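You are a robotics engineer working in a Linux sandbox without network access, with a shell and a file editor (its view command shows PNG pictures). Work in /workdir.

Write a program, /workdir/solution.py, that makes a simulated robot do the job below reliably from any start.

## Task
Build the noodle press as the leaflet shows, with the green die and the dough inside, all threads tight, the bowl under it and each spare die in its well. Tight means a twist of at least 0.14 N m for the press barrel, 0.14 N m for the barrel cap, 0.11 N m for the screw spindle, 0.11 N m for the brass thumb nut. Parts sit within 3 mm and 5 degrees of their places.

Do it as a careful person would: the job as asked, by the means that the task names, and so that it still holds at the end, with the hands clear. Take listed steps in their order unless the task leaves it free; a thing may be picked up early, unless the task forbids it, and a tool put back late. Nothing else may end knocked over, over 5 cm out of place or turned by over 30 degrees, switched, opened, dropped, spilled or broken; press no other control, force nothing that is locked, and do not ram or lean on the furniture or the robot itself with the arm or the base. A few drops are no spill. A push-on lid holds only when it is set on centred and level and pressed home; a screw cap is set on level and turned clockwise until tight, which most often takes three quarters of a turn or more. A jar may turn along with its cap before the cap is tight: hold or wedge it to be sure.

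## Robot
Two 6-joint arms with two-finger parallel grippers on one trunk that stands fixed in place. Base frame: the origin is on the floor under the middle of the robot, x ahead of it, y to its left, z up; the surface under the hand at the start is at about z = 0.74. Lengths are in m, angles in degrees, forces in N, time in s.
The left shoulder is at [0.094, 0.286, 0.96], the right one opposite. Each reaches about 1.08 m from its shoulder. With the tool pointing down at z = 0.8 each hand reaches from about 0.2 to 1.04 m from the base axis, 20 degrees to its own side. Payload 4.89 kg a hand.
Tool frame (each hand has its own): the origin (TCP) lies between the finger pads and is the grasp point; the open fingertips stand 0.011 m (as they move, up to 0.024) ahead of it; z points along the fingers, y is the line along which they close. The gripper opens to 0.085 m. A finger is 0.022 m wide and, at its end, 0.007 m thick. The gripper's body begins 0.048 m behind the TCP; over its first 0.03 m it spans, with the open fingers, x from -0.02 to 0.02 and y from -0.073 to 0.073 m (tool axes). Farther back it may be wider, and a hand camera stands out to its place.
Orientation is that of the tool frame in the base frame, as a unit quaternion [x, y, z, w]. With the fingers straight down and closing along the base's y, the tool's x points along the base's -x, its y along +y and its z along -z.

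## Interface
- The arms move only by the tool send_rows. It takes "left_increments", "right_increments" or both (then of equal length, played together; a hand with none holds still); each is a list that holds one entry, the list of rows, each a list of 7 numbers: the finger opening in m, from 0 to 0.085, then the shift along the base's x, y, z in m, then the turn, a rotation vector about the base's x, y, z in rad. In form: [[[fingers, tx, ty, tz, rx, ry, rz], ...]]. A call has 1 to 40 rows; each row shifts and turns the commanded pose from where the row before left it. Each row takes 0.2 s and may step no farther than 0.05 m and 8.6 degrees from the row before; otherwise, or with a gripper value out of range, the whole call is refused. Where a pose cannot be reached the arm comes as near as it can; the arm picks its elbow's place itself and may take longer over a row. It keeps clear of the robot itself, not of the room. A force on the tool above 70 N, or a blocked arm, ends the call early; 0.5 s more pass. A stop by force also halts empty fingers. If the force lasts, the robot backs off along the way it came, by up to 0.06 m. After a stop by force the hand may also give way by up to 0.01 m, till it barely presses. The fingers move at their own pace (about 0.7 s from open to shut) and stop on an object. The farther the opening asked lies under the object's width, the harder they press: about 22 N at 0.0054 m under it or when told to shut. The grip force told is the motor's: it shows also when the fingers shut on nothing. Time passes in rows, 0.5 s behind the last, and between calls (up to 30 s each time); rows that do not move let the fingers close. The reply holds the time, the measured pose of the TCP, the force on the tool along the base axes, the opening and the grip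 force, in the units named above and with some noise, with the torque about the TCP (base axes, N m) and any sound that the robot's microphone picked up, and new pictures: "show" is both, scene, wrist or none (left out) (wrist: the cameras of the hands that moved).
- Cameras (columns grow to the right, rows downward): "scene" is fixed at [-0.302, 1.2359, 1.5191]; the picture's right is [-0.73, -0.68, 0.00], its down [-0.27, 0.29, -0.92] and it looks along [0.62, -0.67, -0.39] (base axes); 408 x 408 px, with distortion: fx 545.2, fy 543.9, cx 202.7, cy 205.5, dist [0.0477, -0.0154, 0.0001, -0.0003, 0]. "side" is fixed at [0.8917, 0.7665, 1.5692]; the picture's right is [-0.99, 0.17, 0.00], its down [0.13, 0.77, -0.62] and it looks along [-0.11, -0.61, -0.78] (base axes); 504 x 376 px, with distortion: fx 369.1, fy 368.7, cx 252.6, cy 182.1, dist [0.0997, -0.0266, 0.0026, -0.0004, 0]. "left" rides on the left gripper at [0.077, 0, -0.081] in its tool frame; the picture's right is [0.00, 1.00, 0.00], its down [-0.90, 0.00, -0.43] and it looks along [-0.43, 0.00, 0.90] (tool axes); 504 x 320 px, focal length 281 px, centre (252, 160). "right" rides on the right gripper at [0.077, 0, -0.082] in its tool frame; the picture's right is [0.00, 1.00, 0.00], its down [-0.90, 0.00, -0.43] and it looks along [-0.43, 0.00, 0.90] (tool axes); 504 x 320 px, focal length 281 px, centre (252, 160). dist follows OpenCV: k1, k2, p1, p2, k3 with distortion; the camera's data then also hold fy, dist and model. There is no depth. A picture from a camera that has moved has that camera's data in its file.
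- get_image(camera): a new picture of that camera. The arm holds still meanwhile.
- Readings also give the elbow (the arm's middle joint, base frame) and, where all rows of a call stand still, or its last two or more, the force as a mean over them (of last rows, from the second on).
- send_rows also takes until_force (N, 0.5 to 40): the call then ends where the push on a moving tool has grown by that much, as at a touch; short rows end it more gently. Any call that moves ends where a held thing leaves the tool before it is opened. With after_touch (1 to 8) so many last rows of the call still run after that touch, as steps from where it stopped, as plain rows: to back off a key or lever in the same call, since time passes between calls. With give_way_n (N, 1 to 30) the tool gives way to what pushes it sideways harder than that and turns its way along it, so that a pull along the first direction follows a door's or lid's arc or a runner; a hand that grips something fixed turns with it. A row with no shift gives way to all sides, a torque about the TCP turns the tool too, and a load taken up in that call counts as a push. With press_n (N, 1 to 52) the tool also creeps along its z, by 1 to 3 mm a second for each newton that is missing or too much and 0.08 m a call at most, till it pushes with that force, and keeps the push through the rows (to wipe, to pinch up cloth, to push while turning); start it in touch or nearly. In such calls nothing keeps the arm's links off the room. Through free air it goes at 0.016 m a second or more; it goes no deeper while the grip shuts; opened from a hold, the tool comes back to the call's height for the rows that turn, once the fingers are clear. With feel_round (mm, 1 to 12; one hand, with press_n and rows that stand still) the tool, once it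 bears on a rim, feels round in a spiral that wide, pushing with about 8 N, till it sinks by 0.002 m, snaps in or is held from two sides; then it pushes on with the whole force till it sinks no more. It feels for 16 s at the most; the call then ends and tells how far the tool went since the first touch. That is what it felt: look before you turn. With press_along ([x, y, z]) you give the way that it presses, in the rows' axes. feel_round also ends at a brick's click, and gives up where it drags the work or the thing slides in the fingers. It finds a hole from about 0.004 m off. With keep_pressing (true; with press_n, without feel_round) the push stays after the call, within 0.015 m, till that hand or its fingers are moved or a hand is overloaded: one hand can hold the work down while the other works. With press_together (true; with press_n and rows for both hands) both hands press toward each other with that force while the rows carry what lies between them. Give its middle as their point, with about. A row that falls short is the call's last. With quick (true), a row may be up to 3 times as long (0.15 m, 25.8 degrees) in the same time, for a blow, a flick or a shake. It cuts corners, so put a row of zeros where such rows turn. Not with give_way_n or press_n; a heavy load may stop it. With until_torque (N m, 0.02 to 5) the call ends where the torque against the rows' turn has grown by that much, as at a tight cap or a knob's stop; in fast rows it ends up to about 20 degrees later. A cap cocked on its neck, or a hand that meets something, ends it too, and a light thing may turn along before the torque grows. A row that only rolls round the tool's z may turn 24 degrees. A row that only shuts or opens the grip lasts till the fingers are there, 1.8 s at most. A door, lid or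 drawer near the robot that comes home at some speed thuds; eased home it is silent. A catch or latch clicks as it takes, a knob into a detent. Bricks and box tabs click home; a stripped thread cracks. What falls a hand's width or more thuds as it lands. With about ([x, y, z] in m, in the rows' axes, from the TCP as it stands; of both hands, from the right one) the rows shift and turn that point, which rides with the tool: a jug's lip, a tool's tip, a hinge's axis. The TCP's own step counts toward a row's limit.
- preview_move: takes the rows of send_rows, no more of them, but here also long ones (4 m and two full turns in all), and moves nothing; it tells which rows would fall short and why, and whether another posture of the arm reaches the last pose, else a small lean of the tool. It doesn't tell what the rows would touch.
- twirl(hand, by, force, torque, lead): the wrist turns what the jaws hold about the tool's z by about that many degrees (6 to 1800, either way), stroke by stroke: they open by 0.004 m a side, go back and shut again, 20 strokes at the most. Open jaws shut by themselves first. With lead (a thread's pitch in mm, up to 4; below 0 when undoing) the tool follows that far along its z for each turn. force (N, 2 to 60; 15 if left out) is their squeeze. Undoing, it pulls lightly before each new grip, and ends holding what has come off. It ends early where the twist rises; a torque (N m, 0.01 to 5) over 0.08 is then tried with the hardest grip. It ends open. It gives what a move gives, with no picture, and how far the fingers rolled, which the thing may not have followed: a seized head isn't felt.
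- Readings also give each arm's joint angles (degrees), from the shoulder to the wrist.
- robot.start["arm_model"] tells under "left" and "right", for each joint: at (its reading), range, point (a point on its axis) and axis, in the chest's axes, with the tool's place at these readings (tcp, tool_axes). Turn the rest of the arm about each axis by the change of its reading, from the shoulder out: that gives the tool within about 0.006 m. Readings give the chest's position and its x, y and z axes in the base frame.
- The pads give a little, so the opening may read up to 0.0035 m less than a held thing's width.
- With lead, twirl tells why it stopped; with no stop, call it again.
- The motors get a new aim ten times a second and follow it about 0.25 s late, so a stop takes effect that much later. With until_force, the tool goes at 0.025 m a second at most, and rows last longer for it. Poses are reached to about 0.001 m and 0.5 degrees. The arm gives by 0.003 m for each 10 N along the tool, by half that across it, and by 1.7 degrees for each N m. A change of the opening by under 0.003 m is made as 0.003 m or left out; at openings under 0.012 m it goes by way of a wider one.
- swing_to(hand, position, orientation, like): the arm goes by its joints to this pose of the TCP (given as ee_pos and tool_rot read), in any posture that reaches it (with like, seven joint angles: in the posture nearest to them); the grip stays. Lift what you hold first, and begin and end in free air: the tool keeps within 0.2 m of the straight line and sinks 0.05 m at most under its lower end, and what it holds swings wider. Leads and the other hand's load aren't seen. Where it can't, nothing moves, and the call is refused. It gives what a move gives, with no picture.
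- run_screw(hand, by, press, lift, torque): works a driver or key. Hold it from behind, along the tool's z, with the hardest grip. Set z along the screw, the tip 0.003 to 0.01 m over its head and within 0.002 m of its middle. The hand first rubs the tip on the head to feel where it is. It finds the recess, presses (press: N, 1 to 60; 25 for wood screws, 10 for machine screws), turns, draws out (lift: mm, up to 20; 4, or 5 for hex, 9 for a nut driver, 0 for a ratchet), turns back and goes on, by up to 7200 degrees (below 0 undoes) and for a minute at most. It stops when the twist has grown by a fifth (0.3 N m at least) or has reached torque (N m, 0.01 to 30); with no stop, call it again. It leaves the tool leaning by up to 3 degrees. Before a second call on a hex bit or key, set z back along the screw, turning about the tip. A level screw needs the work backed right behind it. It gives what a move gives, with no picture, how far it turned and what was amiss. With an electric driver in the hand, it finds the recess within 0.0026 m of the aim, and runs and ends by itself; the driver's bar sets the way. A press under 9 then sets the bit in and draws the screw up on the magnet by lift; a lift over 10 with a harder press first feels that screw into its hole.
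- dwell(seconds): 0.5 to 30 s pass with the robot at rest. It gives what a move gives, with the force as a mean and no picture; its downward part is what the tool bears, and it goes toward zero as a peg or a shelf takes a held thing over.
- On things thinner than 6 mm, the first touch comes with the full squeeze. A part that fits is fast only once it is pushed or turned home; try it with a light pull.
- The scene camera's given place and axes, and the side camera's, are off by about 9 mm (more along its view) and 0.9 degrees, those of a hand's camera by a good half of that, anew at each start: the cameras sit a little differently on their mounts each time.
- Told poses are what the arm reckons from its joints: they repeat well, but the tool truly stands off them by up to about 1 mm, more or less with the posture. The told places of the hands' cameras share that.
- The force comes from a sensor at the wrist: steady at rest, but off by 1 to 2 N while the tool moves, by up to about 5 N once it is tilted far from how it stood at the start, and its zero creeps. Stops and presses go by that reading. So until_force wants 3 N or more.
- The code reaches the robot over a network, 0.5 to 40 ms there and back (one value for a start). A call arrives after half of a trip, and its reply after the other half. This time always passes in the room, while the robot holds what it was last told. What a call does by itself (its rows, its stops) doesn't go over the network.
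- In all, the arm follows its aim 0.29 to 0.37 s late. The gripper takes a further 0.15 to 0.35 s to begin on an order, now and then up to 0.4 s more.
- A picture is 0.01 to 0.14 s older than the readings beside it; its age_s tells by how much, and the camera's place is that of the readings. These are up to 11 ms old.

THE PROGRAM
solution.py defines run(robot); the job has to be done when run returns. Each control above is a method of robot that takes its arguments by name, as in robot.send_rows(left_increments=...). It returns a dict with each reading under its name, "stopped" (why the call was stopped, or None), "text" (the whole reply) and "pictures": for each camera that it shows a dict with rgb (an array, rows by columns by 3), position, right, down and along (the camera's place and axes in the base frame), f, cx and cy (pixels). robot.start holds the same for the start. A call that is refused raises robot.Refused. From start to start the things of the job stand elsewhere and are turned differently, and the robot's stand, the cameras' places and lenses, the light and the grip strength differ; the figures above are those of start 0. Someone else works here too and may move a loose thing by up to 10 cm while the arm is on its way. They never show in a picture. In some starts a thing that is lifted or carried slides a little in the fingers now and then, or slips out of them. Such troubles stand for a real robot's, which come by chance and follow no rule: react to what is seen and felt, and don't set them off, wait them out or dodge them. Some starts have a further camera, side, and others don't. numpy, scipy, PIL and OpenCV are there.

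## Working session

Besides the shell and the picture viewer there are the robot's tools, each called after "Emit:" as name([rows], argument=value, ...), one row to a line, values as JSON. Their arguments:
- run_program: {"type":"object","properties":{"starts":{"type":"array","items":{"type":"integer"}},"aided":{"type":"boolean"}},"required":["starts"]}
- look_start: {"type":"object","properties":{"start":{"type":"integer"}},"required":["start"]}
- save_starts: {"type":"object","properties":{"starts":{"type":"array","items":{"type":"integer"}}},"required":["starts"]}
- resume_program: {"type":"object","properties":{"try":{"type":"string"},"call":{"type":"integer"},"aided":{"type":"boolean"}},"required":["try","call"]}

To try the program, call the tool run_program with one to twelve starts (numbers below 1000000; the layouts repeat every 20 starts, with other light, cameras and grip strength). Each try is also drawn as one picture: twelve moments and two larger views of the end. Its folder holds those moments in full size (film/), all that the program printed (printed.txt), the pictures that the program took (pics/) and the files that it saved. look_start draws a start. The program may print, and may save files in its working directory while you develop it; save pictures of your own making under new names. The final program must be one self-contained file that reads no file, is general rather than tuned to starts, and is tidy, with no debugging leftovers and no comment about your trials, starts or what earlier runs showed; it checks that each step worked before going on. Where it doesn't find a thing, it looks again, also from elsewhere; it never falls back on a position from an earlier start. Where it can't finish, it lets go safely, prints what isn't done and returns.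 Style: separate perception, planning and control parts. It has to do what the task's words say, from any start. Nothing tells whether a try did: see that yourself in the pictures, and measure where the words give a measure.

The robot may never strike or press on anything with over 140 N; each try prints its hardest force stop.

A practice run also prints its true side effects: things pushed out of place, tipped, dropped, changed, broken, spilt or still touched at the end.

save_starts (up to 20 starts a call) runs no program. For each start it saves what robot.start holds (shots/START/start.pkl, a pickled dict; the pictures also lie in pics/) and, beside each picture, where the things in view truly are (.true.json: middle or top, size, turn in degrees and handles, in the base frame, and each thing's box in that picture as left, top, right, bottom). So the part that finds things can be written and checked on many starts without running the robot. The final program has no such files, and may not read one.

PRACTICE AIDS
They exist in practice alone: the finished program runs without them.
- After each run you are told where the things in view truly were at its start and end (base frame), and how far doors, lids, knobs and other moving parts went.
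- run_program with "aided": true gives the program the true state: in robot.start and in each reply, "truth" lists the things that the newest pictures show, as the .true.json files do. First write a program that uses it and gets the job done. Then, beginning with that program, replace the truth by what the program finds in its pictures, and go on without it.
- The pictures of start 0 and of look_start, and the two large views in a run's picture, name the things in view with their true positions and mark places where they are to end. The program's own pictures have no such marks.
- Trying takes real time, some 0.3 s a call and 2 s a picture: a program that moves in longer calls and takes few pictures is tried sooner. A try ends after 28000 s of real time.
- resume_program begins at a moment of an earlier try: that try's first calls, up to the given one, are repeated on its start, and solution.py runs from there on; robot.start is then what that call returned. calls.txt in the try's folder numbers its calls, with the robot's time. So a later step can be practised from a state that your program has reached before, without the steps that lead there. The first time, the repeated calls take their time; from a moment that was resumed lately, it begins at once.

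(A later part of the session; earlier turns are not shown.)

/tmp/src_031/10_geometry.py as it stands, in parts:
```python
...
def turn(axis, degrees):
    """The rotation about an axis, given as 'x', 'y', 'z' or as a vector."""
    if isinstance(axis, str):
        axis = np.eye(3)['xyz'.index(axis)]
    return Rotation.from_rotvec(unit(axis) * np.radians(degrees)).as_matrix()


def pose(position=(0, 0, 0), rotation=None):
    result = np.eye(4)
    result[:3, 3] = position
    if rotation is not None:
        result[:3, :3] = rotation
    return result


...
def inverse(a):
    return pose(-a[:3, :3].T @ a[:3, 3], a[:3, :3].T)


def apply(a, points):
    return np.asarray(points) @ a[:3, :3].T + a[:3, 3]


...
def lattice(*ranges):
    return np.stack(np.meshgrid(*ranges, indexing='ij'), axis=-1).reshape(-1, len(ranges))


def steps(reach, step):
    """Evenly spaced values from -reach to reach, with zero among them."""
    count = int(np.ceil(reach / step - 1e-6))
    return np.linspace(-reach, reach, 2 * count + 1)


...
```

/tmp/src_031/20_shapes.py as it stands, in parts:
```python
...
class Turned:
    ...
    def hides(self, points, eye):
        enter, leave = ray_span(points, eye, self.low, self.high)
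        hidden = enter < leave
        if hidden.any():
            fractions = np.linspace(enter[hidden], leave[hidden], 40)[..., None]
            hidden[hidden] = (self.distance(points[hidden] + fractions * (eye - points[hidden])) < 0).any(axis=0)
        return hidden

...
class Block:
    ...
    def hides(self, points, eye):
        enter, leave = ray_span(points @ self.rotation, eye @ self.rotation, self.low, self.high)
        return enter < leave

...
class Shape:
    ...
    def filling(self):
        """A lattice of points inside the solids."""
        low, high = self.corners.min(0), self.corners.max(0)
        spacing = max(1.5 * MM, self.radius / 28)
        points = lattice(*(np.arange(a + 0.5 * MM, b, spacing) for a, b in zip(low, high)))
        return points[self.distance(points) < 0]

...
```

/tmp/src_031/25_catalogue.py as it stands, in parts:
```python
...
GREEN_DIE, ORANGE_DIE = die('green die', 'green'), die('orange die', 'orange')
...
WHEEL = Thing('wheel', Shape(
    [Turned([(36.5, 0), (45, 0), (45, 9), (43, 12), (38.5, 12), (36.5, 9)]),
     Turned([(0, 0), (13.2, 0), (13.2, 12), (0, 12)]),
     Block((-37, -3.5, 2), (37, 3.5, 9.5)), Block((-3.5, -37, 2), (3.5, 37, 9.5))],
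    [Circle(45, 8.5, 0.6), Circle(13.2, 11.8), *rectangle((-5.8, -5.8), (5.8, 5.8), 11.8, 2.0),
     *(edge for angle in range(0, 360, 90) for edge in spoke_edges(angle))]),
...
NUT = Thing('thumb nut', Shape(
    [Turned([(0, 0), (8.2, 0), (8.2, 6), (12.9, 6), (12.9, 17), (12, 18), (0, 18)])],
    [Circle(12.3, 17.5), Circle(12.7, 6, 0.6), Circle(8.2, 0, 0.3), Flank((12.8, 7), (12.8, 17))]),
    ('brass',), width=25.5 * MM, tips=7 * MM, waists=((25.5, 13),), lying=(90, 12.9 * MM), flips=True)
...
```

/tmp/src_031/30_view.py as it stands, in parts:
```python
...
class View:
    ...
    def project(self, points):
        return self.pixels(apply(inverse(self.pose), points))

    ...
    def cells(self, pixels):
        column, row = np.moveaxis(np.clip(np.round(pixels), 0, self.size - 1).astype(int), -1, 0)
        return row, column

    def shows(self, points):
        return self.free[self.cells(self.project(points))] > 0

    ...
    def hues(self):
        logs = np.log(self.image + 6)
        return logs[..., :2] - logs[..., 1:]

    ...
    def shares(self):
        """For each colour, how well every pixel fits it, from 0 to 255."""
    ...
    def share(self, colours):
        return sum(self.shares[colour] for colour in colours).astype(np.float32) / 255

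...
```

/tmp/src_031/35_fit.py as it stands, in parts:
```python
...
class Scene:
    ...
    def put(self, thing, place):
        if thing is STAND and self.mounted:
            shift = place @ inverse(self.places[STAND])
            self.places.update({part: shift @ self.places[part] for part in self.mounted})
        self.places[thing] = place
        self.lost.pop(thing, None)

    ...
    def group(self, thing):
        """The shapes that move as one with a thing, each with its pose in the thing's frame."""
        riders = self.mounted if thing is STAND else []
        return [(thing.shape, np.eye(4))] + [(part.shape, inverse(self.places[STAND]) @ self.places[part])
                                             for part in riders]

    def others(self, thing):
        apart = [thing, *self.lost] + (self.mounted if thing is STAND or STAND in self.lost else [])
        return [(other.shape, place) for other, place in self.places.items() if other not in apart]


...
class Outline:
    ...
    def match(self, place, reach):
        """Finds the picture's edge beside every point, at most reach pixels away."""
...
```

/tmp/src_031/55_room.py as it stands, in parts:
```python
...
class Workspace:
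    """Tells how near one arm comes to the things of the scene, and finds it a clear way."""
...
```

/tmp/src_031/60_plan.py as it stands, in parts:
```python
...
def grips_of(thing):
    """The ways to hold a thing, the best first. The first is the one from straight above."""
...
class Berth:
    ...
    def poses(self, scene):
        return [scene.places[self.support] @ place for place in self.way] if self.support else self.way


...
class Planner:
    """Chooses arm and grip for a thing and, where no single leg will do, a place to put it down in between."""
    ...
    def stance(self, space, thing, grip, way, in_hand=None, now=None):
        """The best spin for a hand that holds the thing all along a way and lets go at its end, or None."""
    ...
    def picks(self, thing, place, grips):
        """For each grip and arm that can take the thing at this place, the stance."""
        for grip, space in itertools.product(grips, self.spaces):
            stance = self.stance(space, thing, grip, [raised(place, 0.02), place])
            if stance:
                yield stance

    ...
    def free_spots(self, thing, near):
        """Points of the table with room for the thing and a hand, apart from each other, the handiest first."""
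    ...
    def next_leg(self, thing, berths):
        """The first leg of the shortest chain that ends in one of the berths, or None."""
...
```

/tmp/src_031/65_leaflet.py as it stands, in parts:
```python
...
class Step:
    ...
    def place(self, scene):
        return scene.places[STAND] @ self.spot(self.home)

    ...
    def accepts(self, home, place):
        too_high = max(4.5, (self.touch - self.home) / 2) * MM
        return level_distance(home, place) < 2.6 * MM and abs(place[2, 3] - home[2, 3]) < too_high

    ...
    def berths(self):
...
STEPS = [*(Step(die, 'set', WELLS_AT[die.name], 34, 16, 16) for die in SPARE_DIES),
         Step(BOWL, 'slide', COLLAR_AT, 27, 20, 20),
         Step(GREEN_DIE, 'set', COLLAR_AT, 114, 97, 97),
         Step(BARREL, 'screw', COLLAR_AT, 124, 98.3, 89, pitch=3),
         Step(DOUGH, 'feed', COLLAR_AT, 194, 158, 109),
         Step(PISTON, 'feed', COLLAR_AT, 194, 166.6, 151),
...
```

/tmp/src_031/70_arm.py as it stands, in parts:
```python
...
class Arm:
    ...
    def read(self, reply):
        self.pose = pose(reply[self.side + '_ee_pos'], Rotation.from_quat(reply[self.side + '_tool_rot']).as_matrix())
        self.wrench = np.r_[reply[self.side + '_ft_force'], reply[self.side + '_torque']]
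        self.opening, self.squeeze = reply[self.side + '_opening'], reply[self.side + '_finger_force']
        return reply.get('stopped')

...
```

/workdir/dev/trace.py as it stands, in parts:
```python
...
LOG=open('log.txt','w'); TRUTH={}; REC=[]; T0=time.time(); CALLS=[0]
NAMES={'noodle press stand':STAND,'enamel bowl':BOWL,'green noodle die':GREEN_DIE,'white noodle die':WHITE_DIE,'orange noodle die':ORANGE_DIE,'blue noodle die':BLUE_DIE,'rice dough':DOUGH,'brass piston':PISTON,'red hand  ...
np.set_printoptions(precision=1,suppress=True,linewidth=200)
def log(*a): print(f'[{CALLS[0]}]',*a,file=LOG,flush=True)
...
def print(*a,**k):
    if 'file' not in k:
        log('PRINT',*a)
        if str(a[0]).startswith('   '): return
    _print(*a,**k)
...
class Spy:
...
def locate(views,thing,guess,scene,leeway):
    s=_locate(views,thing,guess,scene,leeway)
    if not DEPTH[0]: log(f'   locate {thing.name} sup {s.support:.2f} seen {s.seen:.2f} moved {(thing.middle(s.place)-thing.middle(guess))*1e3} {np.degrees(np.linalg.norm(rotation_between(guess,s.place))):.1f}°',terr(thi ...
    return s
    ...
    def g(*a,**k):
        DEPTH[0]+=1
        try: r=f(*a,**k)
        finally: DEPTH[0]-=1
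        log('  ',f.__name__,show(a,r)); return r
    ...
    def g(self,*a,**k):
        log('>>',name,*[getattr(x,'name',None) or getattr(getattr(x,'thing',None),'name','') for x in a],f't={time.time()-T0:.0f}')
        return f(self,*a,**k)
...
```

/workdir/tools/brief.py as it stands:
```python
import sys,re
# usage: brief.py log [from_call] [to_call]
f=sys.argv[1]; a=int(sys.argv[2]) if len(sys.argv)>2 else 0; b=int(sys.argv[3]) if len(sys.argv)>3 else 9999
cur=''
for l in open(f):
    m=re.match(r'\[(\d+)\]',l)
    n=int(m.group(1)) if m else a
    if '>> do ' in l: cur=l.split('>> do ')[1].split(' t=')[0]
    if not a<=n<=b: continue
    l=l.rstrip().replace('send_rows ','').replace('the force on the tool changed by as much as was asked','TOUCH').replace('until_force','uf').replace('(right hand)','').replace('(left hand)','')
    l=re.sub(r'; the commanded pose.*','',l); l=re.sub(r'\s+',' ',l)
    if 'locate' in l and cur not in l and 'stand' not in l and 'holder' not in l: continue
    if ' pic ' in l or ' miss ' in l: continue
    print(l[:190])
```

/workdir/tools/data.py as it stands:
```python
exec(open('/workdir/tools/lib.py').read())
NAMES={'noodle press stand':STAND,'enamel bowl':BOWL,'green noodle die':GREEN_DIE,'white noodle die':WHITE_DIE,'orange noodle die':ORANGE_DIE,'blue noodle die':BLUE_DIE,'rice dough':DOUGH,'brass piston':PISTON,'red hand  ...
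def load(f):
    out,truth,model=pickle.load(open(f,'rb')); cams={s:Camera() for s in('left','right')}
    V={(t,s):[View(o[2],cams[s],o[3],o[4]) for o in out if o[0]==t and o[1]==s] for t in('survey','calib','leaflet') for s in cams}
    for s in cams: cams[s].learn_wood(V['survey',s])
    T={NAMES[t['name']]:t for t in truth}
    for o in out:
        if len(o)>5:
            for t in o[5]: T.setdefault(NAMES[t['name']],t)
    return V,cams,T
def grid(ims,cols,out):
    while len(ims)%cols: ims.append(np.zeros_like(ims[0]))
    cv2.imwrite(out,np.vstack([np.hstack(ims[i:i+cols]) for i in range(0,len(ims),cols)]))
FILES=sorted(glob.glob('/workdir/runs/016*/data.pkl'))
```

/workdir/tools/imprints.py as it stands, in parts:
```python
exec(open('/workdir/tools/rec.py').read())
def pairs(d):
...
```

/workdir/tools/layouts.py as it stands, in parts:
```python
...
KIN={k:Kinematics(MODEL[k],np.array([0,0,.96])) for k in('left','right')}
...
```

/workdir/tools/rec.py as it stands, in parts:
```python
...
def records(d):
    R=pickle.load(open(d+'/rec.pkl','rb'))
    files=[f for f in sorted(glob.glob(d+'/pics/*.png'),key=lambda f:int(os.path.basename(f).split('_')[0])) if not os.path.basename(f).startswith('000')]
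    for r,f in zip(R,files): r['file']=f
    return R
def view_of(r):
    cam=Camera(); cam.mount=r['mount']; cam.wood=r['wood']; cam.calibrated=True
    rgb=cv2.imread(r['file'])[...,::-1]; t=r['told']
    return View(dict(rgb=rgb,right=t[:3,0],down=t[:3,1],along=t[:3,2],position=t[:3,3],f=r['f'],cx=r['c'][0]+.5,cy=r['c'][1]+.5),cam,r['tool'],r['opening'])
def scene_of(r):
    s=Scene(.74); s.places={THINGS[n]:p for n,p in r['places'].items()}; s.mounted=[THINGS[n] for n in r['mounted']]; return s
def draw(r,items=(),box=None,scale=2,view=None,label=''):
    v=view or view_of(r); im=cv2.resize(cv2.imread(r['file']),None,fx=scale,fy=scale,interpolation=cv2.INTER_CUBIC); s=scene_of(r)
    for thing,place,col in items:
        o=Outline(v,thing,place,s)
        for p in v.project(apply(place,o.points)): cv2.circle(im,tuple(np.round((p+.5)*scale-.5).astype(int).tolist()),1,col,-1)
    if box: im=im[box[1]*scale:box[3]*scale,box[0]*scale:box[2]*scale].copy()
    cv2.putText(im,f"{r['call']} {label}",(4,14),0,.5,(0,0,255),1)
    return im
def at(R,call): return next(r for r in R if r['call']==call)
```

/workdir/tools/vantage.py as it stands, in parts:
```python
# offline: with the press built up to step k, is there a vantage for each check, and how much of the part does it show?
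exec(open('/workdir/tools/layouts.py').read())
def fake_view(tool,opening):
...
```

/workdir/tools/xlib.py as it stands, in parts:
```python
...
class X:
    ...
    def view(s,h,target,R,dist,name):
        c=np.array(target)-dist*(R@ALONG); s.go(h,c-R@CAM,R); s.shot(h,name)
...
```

```bash
cd /workdir && grep -n "PRINT\|>> do" runs/031_start157/log.txt | head -40; python3 tools/brief.py runs/031_start157/log.txt 78 112 | cut -c1-170
```

```text
106:[57] >> do orange die t=146
141:[74] >> do blue die t=181
173:[90] >> do white die t=210
189:[98] PRINT Trouble: the white die left the fingers
192:[99] >> do white die t=228
214:[105] >> do bowl t=236
260:[129] >> do green die t=294
295:[146] >> do barrel t=322
392:[198] >> do dough t=535
440:[226] PRINT Trouble: the dough left the fingers
445:[228] >> do dough t=594
486:[248] >> do piston t=629
520:[265] >> do cap t=662
556:[286] >> do spindle t=831
629:[325] >> do wheel t=1055
643:[333] PRINT Trouble: the fingers missed the wheel
646:[334] >> do wheel t=1076
657:[338] PRINT Trouble: there is no way to bring the wheel to its place
659:[338] >> do wheel t=1082
661:[338] PRINT Trouble: there is no way to bring the wheel to its place
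663:[338] >> do wheel t=1083
665:[338] PRINT Trouble: there is no way to bring the wheel to its place
667:[338] >> do wheel t=1083
669:[338] PRINT Trouble: there is no way to bring the wheel to its place
671:[338] >> do wheel t=1084
673:[338] PRINT Trouble: there is no way to bring the wheel to its place
675:[338] >> do wheel t=1084
677:[338] PRINT Trouble: there is no way to bring the wheel to its place
679:[338] >> do wheel t=1085
681:[338] PRINT Trouble: there is no way to bring the wheel to its place
683:[338] >> do wheel t=1085
685:[338] PRINT Trouble: there is no way to bring the wheel to its place
687:[338] >> do wheel t=1085
689:[338] PRINT Trouble: there is no way to bring the wheel to its place
691:[338] >> do wheel t=1086
693:[338] PRINT Trouble: there is no way to bring the wheel to its place
695:[338] >> do wheel t=1086
697:[338] PRINT Trouble: there is no way to bring the wheel to its place
699:[338] PRINT Giving up: the trouble persists
702:[339] PRINT Not done: wheel, thumb nut
[78] right {'uf': 5.0} 10 [625.2 28.7 28.3] F [ 1. -0.2 -0.8] open 53.1 0.1
[79] right {} 5 [625.2 28.8 28.3] F [ 0.7 -0.2 -0.2] open 41.7 31.8
[81] right {'uf': 7.0} 7 [624.9 28.7 48. ] F [-0.4 -0.2 -1.7] open 41.7 32.1
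[81] >> hover_over t=192
[82] right {} 22 [874.1 -76.3 89.5] F [ 0.6 -0.2 -0.7] open 41.7 32.0
[83] right {'uf': 8.0} 2 [873.5 -77.1 62.3] F [ 0.2 -0.5 -0.2] open 41.7 31.9
[84] right {} 2 [873.5 -77.2 62.4] F [ 0.1 -0.6 -0.2] open 41.7 31.7
[85] locate stand sup 0.73 seen 0.28 moved [-0. 0.3 0. ] 0.0° err[ 0.7 0.3 -0. ] tilt 0/0
[85] imprint 0 L0 0.89
[86] right {} 2 [873.3 -75.9 62.4] F [-0.2 -0.4 -0.8] open 41.7 31.3
[87] right {'uf': 3.0} 17 [873.4 -75.8 44.5] F [ 0.4 -0.7 -0.2] open 41.7 31.7 stopped in row 16 : TOUCH
[87] >> let_go t=206
[88] right {} 5 [873.4 -75.8 44.5] F [ 0.1 -0.8 -0.4] open 53.7 0.0
[89] right {} 7 [873.3 -76.6 104.7] F [ 0. -0.2 -0.5] open 53.7 0.0
[89] >> sees_home blue die t=209
[90] locate stand sup 0.78 seen 0.34 moved [-0. 0.1 0. ] 0.0° err[ 0.7 0.3 -0. ] tilt 0/0
[90] locate blue die sup 0.74 seen 0.84 moved [-0.5 0.6 0. ] 0.0° err[-0.3 0.5 -0. ] tilt 0/0
[90] >> do white die t=210
[91] right {} 18 [ 599.1 -173.6 87.5] F [ 0.2 0. -0.8] open 53.7 0.0
[92] locate white die sup 0.75 seen 1.00 moved [-0.8 0.6 0. ] 0.0° err[ 1. -0.1 -0.2] tilt 0/0
[92] locate spindle holder sup 0.86 seen 0.78 moved [ 0. -0. 0.] 0.2° err[ 0.5 0.1 -0.2] tilt 0/0
[92] >> take white die t=215
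[93] right {} 5 [ 597.9 -173.1 58.6] F [ 0.9 0. -0.5] open 53.7 0.1
[94] right {'uf': 5.0} 10 [ 598.1 -172.8 28.2] F [-0.8 -0.2 -0.8] open 53.7 0.0
[95] right {} 5 [ 598.1 -172.8 28.3] F [-0.5 -0.2 -0.7] open 41.7 31.5
[97] right {'uf': 7.0} 7 [ 597.8 -172.8 48.1] F [ 0.1 -0.4 -1.2] open 41.7 31.5
[97] >> hover_over t=223
[98] right {} 19 [754. -87.7 131.7] F [-0.4 0. -1.2] open 0.0 4.7 stopped in row 16 : the held thing left the tool
[98] PRINT Trouble: the white die left the fingers
[98] >> recover t=226
[99] right {} 5 [754. -87.7 131.4] F [-0.2 0.1 -0.8] open 53.1 0.0
[99] >> do white die t=228
[99] >> find white die t=228
[99] >> sees_home white die t=228
[100] locate stand sup 0.77 seen 0.50 moved [ 0.2 -0.4 0. ] 0.1° err[ 0.9 -0.1 -0. ] tilt 0/0
[100] locate white die sup 0.73 seen 0.84 moved [-3. -1. 0.] 0.0° err[-16.7 52.3 6. ] tilt 0/33
[101] right {} 11 [757.8 -87.8 112.4] F [ 0.7 -0.2 0. ] open 53.1 0.1
[102] locate stand sup 0.72 seen 0.42 moved [0. 0.1 0. ] 0.0° err[0.9 0.1 0. ] tilt 0/0
[102] locate white die sup 0.74 seen 0.85 moved [-2.9 -0.5 0. ] 0.0° err[-16.6 52.9 6. ] tilt 0/33
[103] right {} 26 [751.8 -85.8 112.5] F [ 0.2 -0.3 -0.3] open 53.1 0.1
[104] locate stand sup 0.71 seen 0.42 moved [-0.2 -0.2 0. ] 0.1° err[ 0.8 -0.1 0. ] tilt 0/0
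[104] locate spindle holder sup 0.87 seen 0.89 moved [-1.1 0.2 0. ] 0.7° err[-0.7 0.3 -0.2] tilt 0/0
[104] locate white die sup 0.76 seen 0.85 moved [ 1.8 -1.8 0. ] 0.0° err[-12.3 51.6 6. ] tilt 0/33
[104] >> sees_home white die t=236
[105] locate stand sup 0.71 seen 0.42 moved [-0. -0.1 0. ] 0.0° err[ 0.7 -0.2 0. ] tilt 0/0
[105] locate spindle holder sup 0.87 seen 0.89 moved [-1.2 0.1 0. ] 0.7° err[-0.7 0.2 -0.2] tilt 0/0
[105] locate white die sup 0.77 seen 0.85 moved [ 1.9 -1.8 0. ] 0.0° err[-12.3 51.5 6. ] tilt 0/33
[105] >> do bowl t=236
[106] right {} 24 [ 349.6 -549.5 300.2] F [-0.2 0.5 -1.1] open 53.1 0.0
[107] left {} 18 [701. 197.9 111.6] F [-0.3 0.9 0. ] open 19.5 0.0
[108] locate bowl sup 0.88 seen 0.88 moved [-0.4 0.4 0. ] 0.0° err[-1.4 0.4 0.3] tilt 0/0
[108] >> take bowl t=249
[109] left {} 6 [702.1 204.2 81.7] F [-0.6 -0.7 -0.4] open 19.5 0.1
[110] left {'uf': 5.0} 10 [702.5 208.5 52.4] F [-0.3 0.7 0.5] open 19.5 0.0
[111] left {} 5 [702.4 208.4 52.5] F [-0.3 0. 0.7] open 3.6 28.1
```

```bash
cd /workdir && python3 tools/brief.py runs/031_start157/log.txt 325 338 | cut -c1-170 | head -32; cat > /tmp/d.py <<'E'
exec(open('/workdir/tools/layouts.py').read()); exec(open('/workdir/tools/rec.py').read())
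R=records('/workdir/runs/031_start157'); r=R[-1]; sc=scene_of(r); sc.top=next(q['top'] for q in R if q['top'] is not None)
print(r['call'],{t.name:np.round(p[:3,3],3) for t,p in sc.places.items() if t not in sc.mounted})
t=r['truth']['red hand wheel' if 'red hand wheel' in r['truth'] else 'wheel']; print(t)
sc.put(WHEEL,pose([*t['centre'][:2],.74],turn('z',t['yaw'])))
P=Planner(sc,[Workspace(s,KIN[s],sc) for s in KIN]); st=STEPS[10]
print([(p.space.side,p.spin,p.cost) for p in P.picks(WHEEL,sc.places[WHEEL],grips_of(WHEEL))])
print([ (s.side,P.stance(s,WHEEL,grips_of(WHEEL)[0],st.berths[0].poses(sc))) for s in P.spaces])
print(np.round(P.free_spots(WHEEL,sc.places[WHEEL][:3,3]),2))
print(P.next_leg(WHEEL,st.berths))
E
python3 /tmp/d.py
```

```text
[325] locate stand sup 0.75 seen 0.43 moved [ 0. -0. 0.] 0.1° err[-0.7 -0.3 0.1] tilt 0/0
[325] locate spindle sup 0.71 seen 0.94 moved [0. 0.4 1.1] 0.0° err[-1.1 1. 1.2] tilt 0/0
[325] >> do wheel t=1055
[326] left {} 22 [349.4 549.7 299.9] F [ 0.2 -0.1 -0.5] open 41.7 0.1
[327] right {} 14 [ 702.5 -426.4 85.9] F [ 0.4 -1.1 -0.4] open 43.2 0.0
[328] locate wheel sup 0.77 seen 0.97 moved [-1. 0.6 0. ] 0.0° err[-0.2 0.1 0.3] tilt 0/0
[328] >> take wheel t=1064
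[329] right {} 6 [ 702.2 -425.4 55.8] F [-0.3 -0.2 0.3] open 43.2 0.0
[330] right {'uf': 5.0} 10 [ 701.9 -426.2 26. ] F [-0.2 -0.5 -0.4] open 43.2 0.0
[331] right {} 5 [ 701.9 -426.1 25.9] F [-0.1 -0.5 -0.4] open 0.0 25.8
[333] right {} 5 [ 701.9 -426.1 25.9] F [ 0. -0.6 -0.3] open 44.1 0.1
[333] PRINT Trouble: the fingers missed the wheel
[333] >> recover t=1073
[334] right {'uf': 7.0} 15 [ 701.6 -426.7 86.2] F [-0.4 -0.3 -1. ] open 44.1 0.2
[334] >> do wheel t=1076
[335] right {} 4 [ 701.5 -426.6 85.8] F [0.1 0.3 0.2] open 44.1 0.1
[336] locate wheel sup 0.08 seen 0.97 moved [-0.1 1.7 0. ] 1.2° err[26.7 95.8 0.3] tilt 0/0
[336] >> find wheel t=1079
[337] right {} 10 [ 735.5 -432.9 253.6] F [-0.2 -0.9 -2.4] open 44.1 0.0
[338] search wheel score 0.72 [ 675.1 -520.7 740. ] err[ 0.1 -0.7 0. ] tilt 0/0
[338] >> make_room wheel t=1082
[338] PRINT Trouble: there is no way to bring the wheel to its place
[338] >> recover t=1082
[338] >> do wheel t=1082
[338] >> make_room wheel t=1083
[338] PRINT Trouble: there is no way to bring the wheel to its place
[338] >> recover t=1083
[338] >> do wheel t=1083
[338] >> make_room wheel t=1083
[338] PRINT Trouble: there is no way to bring the wheel to its place
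[338] >> recover t=1083
[338] >> do wheel t=1083
338 {'stand': array([0.802, 0.016, 0.74 ]), 'leaflet': array([ 0.977, -0.171,  0.74 ]), 'saucer': array([0.82, 0.35, 0.74]), 'thumb nut': array([ 0.597, -0.287,  0.74 ]), 'spindle holder': array([ 0.685, -0.19 ,  0.74 ])}
{'name': 'red hand wheel', 'centre': [0.675, -0.52, 0.746], 'size': [0.09, 0.09, 0.012], 'yaw': 25.0, 'tilt': 0, 'foot_top_z': [0.74, 0.752]}
[('right', 270.0, 2.632102326735747)]
[('left', Stance(space=<__main__.Workspace object at 0x7f800ced0830>, grip=Grip(tool=array([[-0.707, -0.707,  0.   ,  0.   ],
       [-0.707,  0.707,  0.   ,  0.   ],
       [ 0.   ,  0.   , -1.   ,  0.025],
       [ 0.   ,  0.   ,  0.   ,  1.   ]]), width=0.0325, ajar=0.0435, cost=0.0), spin=90.0, cost=1.0512084063237264)), ('right', None)]
[[ 0.6  -0.46  0.74]
 [ 0.7  -0.46  0.74]
 [ 0.68 -0.36  0.74]
 [ 0.54 -0.38  0.74]
 [ 0.48 -0.46  0.74]
 [ 0.8  -0.46  0.74]
 [ 0.78 -0.36  0.74]
 [ 0.48 -0.3   0.74]]
None
```

```bash
cd /workdir && cat > /tmp/e.py <<'E'
exec(open('/workdir/tools/rec.py').read())
import re
for d in sorted(glob.glob('/workdir/runs/0[23]*')):
    if not os.path.exists(d+'/rec.pkl') or not os.path.exists(d+'/log.txt'): continue
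    R=pickle.load(open(d+'/rec.pkl','rb'))
    for l in open(d+'/log.txt'):
        m=re.match(r'\[(\d+)\] PRINT Trouble: the (.*) left the fingers',l)
        if m:
            c,n=int(m.group(1)),m.group(2)
            b=[r for r in R if r['call']<=c and n in r['truth']]; a=[r for r in R if r['call']>c and n in r['truth']]
            b0=[r for r in b if not r['load']]
            if a and b0:
                t0,t=b0[-1]['truth'][n],a[0]['truth'][n]; S=inverse(a[0]['places']['stand'])
                print(d[-12:],c,n,'moved %.0f'%(1e3*np.linalg.norm(np.subtract(t['centre'],t0['centre'])[:2])),'z %.0f'%(1e3*(t['centre'][2]-.74)),'tilt',t0['tilt'],'->',t['tilt'],'in stand',np.round(apply(S,t['centre'])[:2]*1e3))
E
python3 /tmp/e.py
```

```text
028_start144 111 white die moved 166 z 6 tilt 0 -> 180 in stand [ 63. 151.]
028_start144 253 cap moved 41 z 14 tilt 0 -> 0 in stand [ 178. -202.]
028_start144 299 spindle moved 0 z 51 tilt 0 -> 0 in stand [128. 169.]
028_start149 82 blue die moved 0 z 6 tilt 0 -> 0 in stand [-150. -214.]
028_start149 313 wheel moved 1 z 6 tilt 0 -> 0 in stand [ 338. -157.]
028_start149 324 wheel moved 5 z 6 tilt 0 -> 0 in stand [ 335. -154.]
030_start157 127 bowl moved 25 z 22 tilt 0 -> 0 in stand [-230.  -68.]
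030_start157 267 piston moved 0 z 14 tilt 0 -> 0 in stand [-189. -172.]
030_start157 314 cap moved 340 z 191 tilt 0 -> 0 in stand [-61. -91.]
030_start158 304 spindle moved 11 z 239 tilt 0 -> 0 in stand [-270.  115.]
030_start159 268 cap moved 277 z 191 tilt 0 -> 0 in stand [-333. -301.]
030_start160 100 white die moved 99 z 6 tilt 0 -> 0 in stand [211.  10.]
030_start160 222 barrel moved 98 z 151 tilt 0 -> 5 in stand [-112. -302.]
030_start161 375 thumb nut moved 444 z 276 tilt 0 -> 0 in stand [-56.  -0.]
031_start157 98 white die moved 173 z 16 tilt 0 -> 33 in stand [153. -51.]
031_start157 226 dough moved 1 z 21 tilt 0 -> 0 in stand [ -65. -195.]
031_start160 66 orange die moved 98 z 6 tilt 0 -> 180 in stand [299.  52.]
031_start160 93 blue die moved 1 z 6 tilt 0 -> 0 in stand [ 182. -203.]
031_start161 173 barrel moved 1 z 27 tilt 97 -> 97 in stand [-273.  150.]
031_start162 317 wheel moved 0 z 6 tilt 0 -> 0 in stand [ 329. -142.]
```

```bash
cd /workdir && cat src/20_shapes.py
```

```text
# ----------------------------------------------------------------------------
# Shapes: solids and their visible edges, given in millimetres
# ----------------------------------------------------------------------------
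def ray_span(starts, end, low, high):
    """The fractions of the way from each start to end at which a ray enters and leaves a box."""
    way = np.where(np.abs(end - starts) < 1e-9, 1e-9, end - starts)
    near, far = (low - starts) / way, (high - starts) / way
    enter = np.maximum(np.minimum(near, far).max(axis=1), 1.5 * MM / np.linalg.norm(way, axis=1))
    return enter, np.minimum(np.maximum(near, far).min(axis=1), 1.0)


class Turned:
    """A solid of revolution about an upright axis; its profile is a polygon of (radius, height)."""
    CELL = 0.25 * MM
    BORDER = 80

    def __init__(self, profile, at=(0, 0)):
        self.profile = np.array(profile, float) * MM
        self.at = np.array([*at, 0.0]) * MM
        radius, top = self.profile.max(axis=0)
        self.low = self.at + [-radius, -radius, self.profile[:, 1].min()]
        self.high = self.at + [radius, radius, top]
        cells = np.round(self.profile / self.CELL).astype(np.int32) + [0, self.BORDER]
        section = np.zeros(cells.max(0)[::-1] + self.BORDER, np.uint8)
        cv2.fillPoly(section, [cells], 1)
        outside, inside = (cv2.distanceTransform(mask, cv2.DIST_L2, 5) for mask in (1 - section, section))
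        self.field = (outside - inside) * self.CELL

    def distance(self, points):
        points = points - self.at
        column = np.hypot(points[..., 0], points[..., 1]) / self.CELL
        row = points[..., 2] / self.CELL + self.BORDER
        near_column = np.minimum(np.round(column), self.field.shape[1] - 1).astype(int)
        near_row = np.clip(np.round(row), 0, self.field.shape[0] - 1).astype(int)
        beyond = np.maximum(np.hypot(column - near_column, row - near_row) - 1, 0)
        return self.field[near_row, near_column] + beyond * self.CELL

    def hides(self, points, eye):
        enter, leave = ray_span(points, eye, self.low, self.high)
        hidden = enter < leave
        if hidden.any():
            fractions = np.linspace(enter[hidden], leave[hidden], 40)[..., None]
            hidden[hidden] = (self.distance(points[hidden] + fractions * (eye - points[hidden])) < 0).any(axis=0)
        return hidden

    def hulls(self):
        """Point sets whose convex hulls together cover the solid's outline."""
        circle = np.array([heading(a) for a in range(0, 360, 15)])
        rings = [self.at + radius * circle + height * UP for radius, height in self.profile]
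        pairs = zip(rings, rings[1:], self.profile[:, 1], self.profile[1:, 1])
        return [np.vstack([lower, upper]) for lower, upper, z0, z1 in pairs if z1 > z0]


class Block:
    """A box between two corners, in a frame that may be turned."""

    def __init__(self, low, high, rotation=None):
        self.low, self.high = np.array(low, float) * MM, np.array(high, float) * MM
        self.rotation = np.eye(3) if rotation is None else rotation

    def distance(self, points):
        beyond = np.abs(points @ self.rotation - (self.low + self.high) / 2) - (self.high - self.low) / 2
        return np.linalg.norm(np.maximum(beyond, 0), axis=-1) + np.minimum(beyond.max(axis=-1), 0)

    def hides(self, points, eye):
        enter, leave = ray_span(points @ self.rotation, eye @ self.rotation, self.low, self.high)
        return enter < leave

    def hulls(self):
        return [np.array(list(itertools.product(*zip(self.low, self.high)))) @ self.rotation.T]


class Circle:
    """A level circular edge."""

    def __init__(self, radius, height, weight=1.0, at=(0, 0)):
        self.weight = weight
        angles = np.linspace(0, 2 * np.pi, int(np.clip(radius * 3.5, 28, 110)), endpoint=False)
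        outward = np.c_[np.cos(angles), np.sin(angles), np.zeros_like(angles)]
        self.points = (outward * radius + [*at, height]) * MM
        self.tangents = np.cross(UP, outward)

    def sample(self, eye):
        return self.points, self.tangents


class Brow(Circle):
    """A rounded rim, which shows an edge only on its far side."""

    def sample(self, eye):
        far = self.points[:, :2] @ unit(eye[:2]) < 0
        return self.points[far], self.tangents[far]


class Line:
    """A straight edge."""

    def __init__(self, start, end, weight=1.0):
        self.weight = weight
        start, end = np.array(start, float), np.array(end, float)
        count = int(np.clip(np.linalg.norm(end - start) / 1.8, 5, 36))
        self.points = (start + np.outer((np.arange(count) + 0.7) / (count + 0.4), end - start)) * MM
        self.tangents = np.tile(unit(end - start), (count, 1))

    def sample(self, eye):
        return self.points, self.tangents


class Flank:
    """The two outlines of a cylinder or cone about z, between two (radius, height) pairs."""

    def __init__(self, lower, upper, weight=1.0):
        self.weight = weight
        self.lower, self.upper = np.array(lower, float) * MM, np.array(upper, float) * MM
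        count = int(np.clip((upper[1] - lower[1]) / 1.6, 4, 30))
        self.stations = self.lower + np.outer((np.arange(count) + 0.5) / count, self.upper - self.lower)

    def sample(self, eye):
        slope = (self.upper[0] - self.lower[0]) / (self.upper[1] - self.lower[1])
        cosine = (self.lower[0] + slope * (eye[2] - self.lower[1])) / max(np.hypot(eye[0], eye[1]), 1e-6)
        if abs(cosine) > 0.9:
            return np.zeros((0, 3)), np.zeros((0, 3))
        points, tangents = [], []
        for side in (-1, 1):
            outward = heading(bearing(eye) + side * np.degrees(np.arccos(cosine)))
            points.append(np.outer(self.stations[:, 0], outward) + np.outer(self.stations[:, 1], UP))
            tangents.append(np.tile(unit(slope * outward + UP), (len(self.stations), 1)))
        return np.vstack(points), np.vstack(tangents)


def rectangle(low, high, height, weight=1.0, corner=0.0):
    """The four edges of a level rectangle, without its rounded corners."""
    (x0, y0), (x1, y1) = low, high
    return ([Line((x0 + corner, y, height), (x1 - corner, y, height), weight) for y in (y0, y1)]
            + [Line((x, y0 + corner, height), (x, y1 - corner, height), weight) for x in (x0, x1)])


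class Shape:
    """Solids, which take up room and hide what lies behind them, and the edges that show in a picture."""

    def __init__(self, solids, edges=()):
        self.solids, self.edges = solids, edges
        self.hulls = [hull for solid in solids for hull in solid.hulls()]
        self.corners = np.vstack(self.hulls)
        self.middle = (self.corners.min(0) + self.corners.max(0)) / 2
        self.radius = np.linalg.norm(self.corners - self.middle, axis=1).max()

    @cached_property
    def filling(self):
        """A lattice of points inside the solids."""
        low, high = self.corners.min(0), self.corners.max(0)
        spacing = max(1.5 * MM, self.radius / 28)
        points = lattice(*(np.arange(a + 0.5 * MM, b, spacing) for a, b in zip(low, high)))
        return points[self.distance(points) < 0]

    def distance(self, points):
        return np.min([solid.distance(points) for solid in self.solids], axis=0)

    def hides(self, points, eye):
        return np.any([solid.hides(points, eye) for solid in self.solids], axis=0)

    def visible_edges(self, eye):
        """Points, tangents and weights of the edges as seen from eye, all in the shape's frame."""
        samples = [edge.sample(eye) for edge in self.edges]
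        points, tangents = (np.vstack(column) for column in zip(*samples))
        weights = np.concatenate([np.full(len(s[0]), edge.weight) for s, edge in zip(samples, self.edges)])
        seen = ~self.hides(points + 0.4 * MM * UP, eye)
        seen[~seen] = ~self.hides(points[~seen] + 0.7 * MM * unit(points[~seen] * [1, 1, 0]), eye)
        return points[seen], tangents[seen], weights[seen]
```

```bash
cd /workdir && cat > tools/homes.py <<'E'
# true and false hypotheses "part is at home": edge support and colour fill
exec(open('/workdir/tools/rec.py').read())
import re,collections
def fill(view,thing,place,scene):
    points=apply(place,thing.shape.filling[::len(thing.shape.filling)//1500+1]); seen=view.shows(points)
    for screen,at_ in scene.others(thing):
        seen[seen]=~screen.hides(apply(inverse(at_),points[seen]),apply(inverse(at_),view.eye))
    return float(view.share(thing.colours)[view.cells(view.project(points[seen]))].mean()) if seen.any() else 0.0
res=collections.defaultdict(list)
for d in sys.argv[1:]:
    R=records(d)
    for l in open(d+'/log.txt'):
        m=re.match(r'\[(\d+)\] >> sees_home',l)
        if not m: continue
        r=next((r for r in R if r['call']>int(m.group(1))),None)
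        if r is None or r['load']: continue
        v=view_of(r); k=len(r['mounted'])
        for j,st in enumerate(STEPS):
            if j not in (k,k+1) and not (k>=11 and j<4): continue
            sc=scene_of(r); sc.mounted=[t for t in sc.mounted if t is not st.thing]; home=st.place(sc)
            t=r['truth'].get(st.thing.name)
            there=t is not None and np.linalg.norm(np.array(t['centre'])-apply(home,[0,0,st.thing.height/2]))<0.004
            if t is None and j<=k: continue
            s=locate([v],st.thing,home,sc,st.leeway)
            if s.seen>0.2: res[st.thing.name,there].append((s.support,fill(v,st.thing,s.place,sc),st.accepts(home,s.place),d[-3:],r['call']))
pickle.dump(dict(res),open(f'/tmp/homes_{os.getpid()}.pkl','wb'))
E
rm -f /tmp/homes_*; python3 tools/homes.py runs/031_* & python3 tools/homes.py runs/028_* runs/030_start15[0456]; wait
cat > /tmp/f.py <<'E'
import glob,pickle,collections,numpy as np
res=collections.defaultdict(list)
for f in glob.glob('/tmp/homes_*'):
    for k,v in pickle.load(open(f,'rb')).items(): res[k]+=v
for k in sorted(res):
    a=np.array([x[:3] for x in res[k]],float); print(k,len(a),'sup',np.percentile(a[:,0],[0,10,50,90,100]).round(2),'fill',np.percentile(a[:,1],[0,10,50,90,100]).round(2),'passes',int(((a[:,0]>.42)&(a[:,2]>0)).sum()))
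E
python3 /tmp/f.py
```

```text
('barrel', np.False_) 26 sup [0.2  0.22 0.25 0.28 0.3 ] fill [0.11 0.13 0.15 0.2  0.21] passes 0
('barrel', np.True_) 26 sup [0.68 0.71 0.75 0.78 0.79] fill [0.49 0.52 0.57 0.6  0.6 ] passes 26
('blue die', np.False_) 26 sup [0.47 0.61 0.69 0.74 0.79] fill [0. 0. 0. 0. 0.] passes 0
('blue die', np.True_) 145 sup [0.72 0.77 0.9  0.93 0.96] fill [0.61 0.8  0.98 0.99 1.  ] passes 145
('bowl', np.False_) 19 sup [0.04 0.08 0.12 0.16 0.22] fill [0.   0.   0.   0.04 0.2 ] passes 0
('bowl', np.True_) 139 sup [0.48 0.5  0.56 0.82 0.91] fill [0.46 0.65 0.92 0.97 0.98] passes 138
('cap', np.False_) 26 sup [0.2  0.25 0.29 0.32 0.35] fill [0.2  0.21 0.31 0.37 0.39] passes 0
('cap', np.True_) 26 sup [0.71 0.73 0.76 0.8  0.81] fill [0.83 0.85 0.87 0.9  0.91] passes 26
('dough', np.False_) 26 sup [0.05 0.05 0.11 0.17 0.21] fill [0.   0.   0.05 0.11 0.13] passes 0
('dough', np.True_) 26 sup [0.45 0.57 0.77 0.87 0.89] fill [0.99 0.99 1.   1.   1.  ] passes 26
('green die', np.False_) 26 sup [0.31 0.32 0.37 0.47 0.52] fill [0. 0. 0. 0. 0.] passes 3
('green die', np.True_) 26 sup [0.61 0.66 0.7  0.75 0.77] fill [0.47 0.57 0.77 0.98 0.98] passes 26
('orange die', np.True_) 140 sup [0.71 0.8  0.9  0.94 0.95] fill [0.01 0.73 0.98 0.99 1.  ] passes 140
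('piston', np.False_) 26 sup [0.19 0.21 0.25 0.3  0.32] fill [0. 0. 0. 0. 0.] passes 0
('piston', np.True_) 26 sup [0.58 0.6  0.65 0.8  0.84] fill [0.74 0.78 0.83 0.9  0.96] passes 26
('spindle', np.False_) 28 sup [0.16 0.2  0.27 0.32 0.38] fill [0.19 0.26 0.37 0.71 0.83] passes 0
('spindle', np.True_) 24 sup [0.6  0.66 0.69 0.72 0.75] fill [0.87 0.88 0.91 0.96 0.99] passes 24
('thumb nut', np.False_) 23 sup [0.36 0.44 0.67 0.71 0.75] fill [0. 0. 0. 0. 0.] passes 0
('thumb nut', np.True_) 98 sup [0.61 0.7  0.8  0.83 0.85] fill [0.14 0.43 0.67 0.83 0.86] passes 98
('wheel', np.False_) 26 sup [0.24 0.3  0.4  0.47 0.5 ] fill [0.   0.   0.07 0.13 0.15] passes 0
('wheel', np.True_) 23 sup [0.59 0.63 0.68 0.73 0.74] fill [0.89 0.91 0.94 0.95 0.96] passes 23
('white die', np.False_) 7 sup [0.7  0.71 0.74 0.76 0.77] fill [0.   0.   0.   0.11 0.21] passes 1
('white die', np.True_) 135 sup [0.64 0.75 0.88 0.94 0.97] fill [0.8  0.95 0.99 1.   1.  ] passes 135
```

```bash
cd /workdir && cat >> /tmp/f.py <<'E'
for k in [('orange die',True),('thumb nut',True),('green die',True),('bowl',True)]:
    print(k,[(round(x[1],2),x[3],x[4]) for x in sorted(res[k],key=lambda x:x[1])[:16]])
E
python3 /tmp/f.py | tail -4
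```

```text
('orange die', True) [(0.01, '147', 364), (0.01, '147', 365), (0.01, '147', 366), (0.01, '147', 367), (0.03, '147', 368), (0.18, '152', 331), (0.18, '152', 332), (0.18, '152', 330), (0.21, '141', 404), (0.31, '158', 357), (0.38, '147', 76), (0.47, '158', 358), (0.55, '158', 75), (0.63, '158', 356), (0.74, '158', 355), (0.8, '161', 383)]
('thumb nut', True) [(0.14, '158', 357), (0.2, '158', 358), (0.24, '158', 356), (0.28, '158', 355), (0.29, '158', 354), (0.41, '155', 332), (0.42, '155', 333), (0.42, '155', 336), (0.43, '155', 335), (0.43, '151', 342), (0.44, '155', 334), (0.45, '151', 344), (0.45, '151', 343), (0.45, '151', 340), (0.47, '151', 341), (0.53, '147', 368)]
('green die', True) [(0.47, '151', 148), (0.47, '162', 157), (0.55, '158', 147), (0.59, '154', 160), (0.68, '155', 154), (0.7, '148', 147), (0.71, '144', 176), (0.71, '141', 149), (0.71, '146', 164), (0.73, '153', 152), (0.73, '156', 148), (0.76, '147', 169), (0.77, '161', 164), (0.77, '150', 148), (0.83, '150', 149), (0.88, '163', 150)]
('bowl', True) [(0.46, '141', 404), (0.61, '160', 403), (0.62, '160', 402), (0.62, '160', 404), (0.63, '161', 148), (0.64, '141', 132), (0.64, '150', 409), (0.64, '150', 404), (0.64, '150', 406), (0.64, '150', 407), (0.64, '150', 410), (0.64, '153', 135), (0.64, '150', 408), (0.64, '150', 401), (0.65, '150', 402), (0.65, '150', 403)]
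```

```bash
cd /workdir && cat > /tmp/g.py <<'E'
exec(open('/workdir/tools/rec.py').read())
ims=[]
for d,c,th in [('028_start147',364,ORANGE_DIE),('028_start147',76,ORANGE_DIE),('031_start152',331,ORANGE_DIE),('031_start158',357,ORANGE_DIE),('031_start158',355,NUT),('031_start151',148,GREEN_DIE)]:
    R=records('/workdir/runs/'+d); r=at(R,c); v=view_of(r); sc=scene_of(r); st=next(s for s in STEPS if s.thing is th); P=st.place(sc)
    p=v.project(apply(P,lattice(steps(.008,.002),steps(.008,.002),[th.height]))); cells=v.cells(p)
    print(d,c,th.name,'hue',(v.hues[cells]-v.camera.wood).mean(0).round(2),'rgb',v.image[cells].mean(0).round(),{k:int(s[cells].mean()) for k,s in v.shares.items() if s[cells].mean()>10},'wood',v.camera.wood.round(2))
    ims.append(draw(r,scale=1))
grid(ims,3,'/tmp/g.png')
E
python3 /tmp/g.py
```

```text
028_start147 364 orange die hue [-0.13  0.15] rgb [254. 253. 165.] {'wood': 47, 'brass': 206} wood [0.13 0.27]
028_start147 76 orange die hue [0.21 0.22] rgb [247. 176. 107.] {'wood': 13, 'orange': 46, 'brown': 183} wood [0.13 0.27]
031_start152 331 orange die hue [ 0.08 -0.24] rgb [201. 162. 150.] {'brown': 246} wood [0.13 0.31]
031_start158 357 orange die hue [0.22 0.44] rgb [251. 167.  75.] {'brass': 222, 'orange': 27} wood [0.18 0.33]
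031_start158 355 thumb nut hue [-0.18 -0.01] rgb [255. 254. 183.] {'wood': 120, 'pale': 93, 'brass': 38} wood [0.18 0.33]
031_start151 148 green die hue [-0.62 -0.04] rgb [ 94. 156. 122.] {'green': 80, 'mint': 173} wood [0.14 0.28]
```

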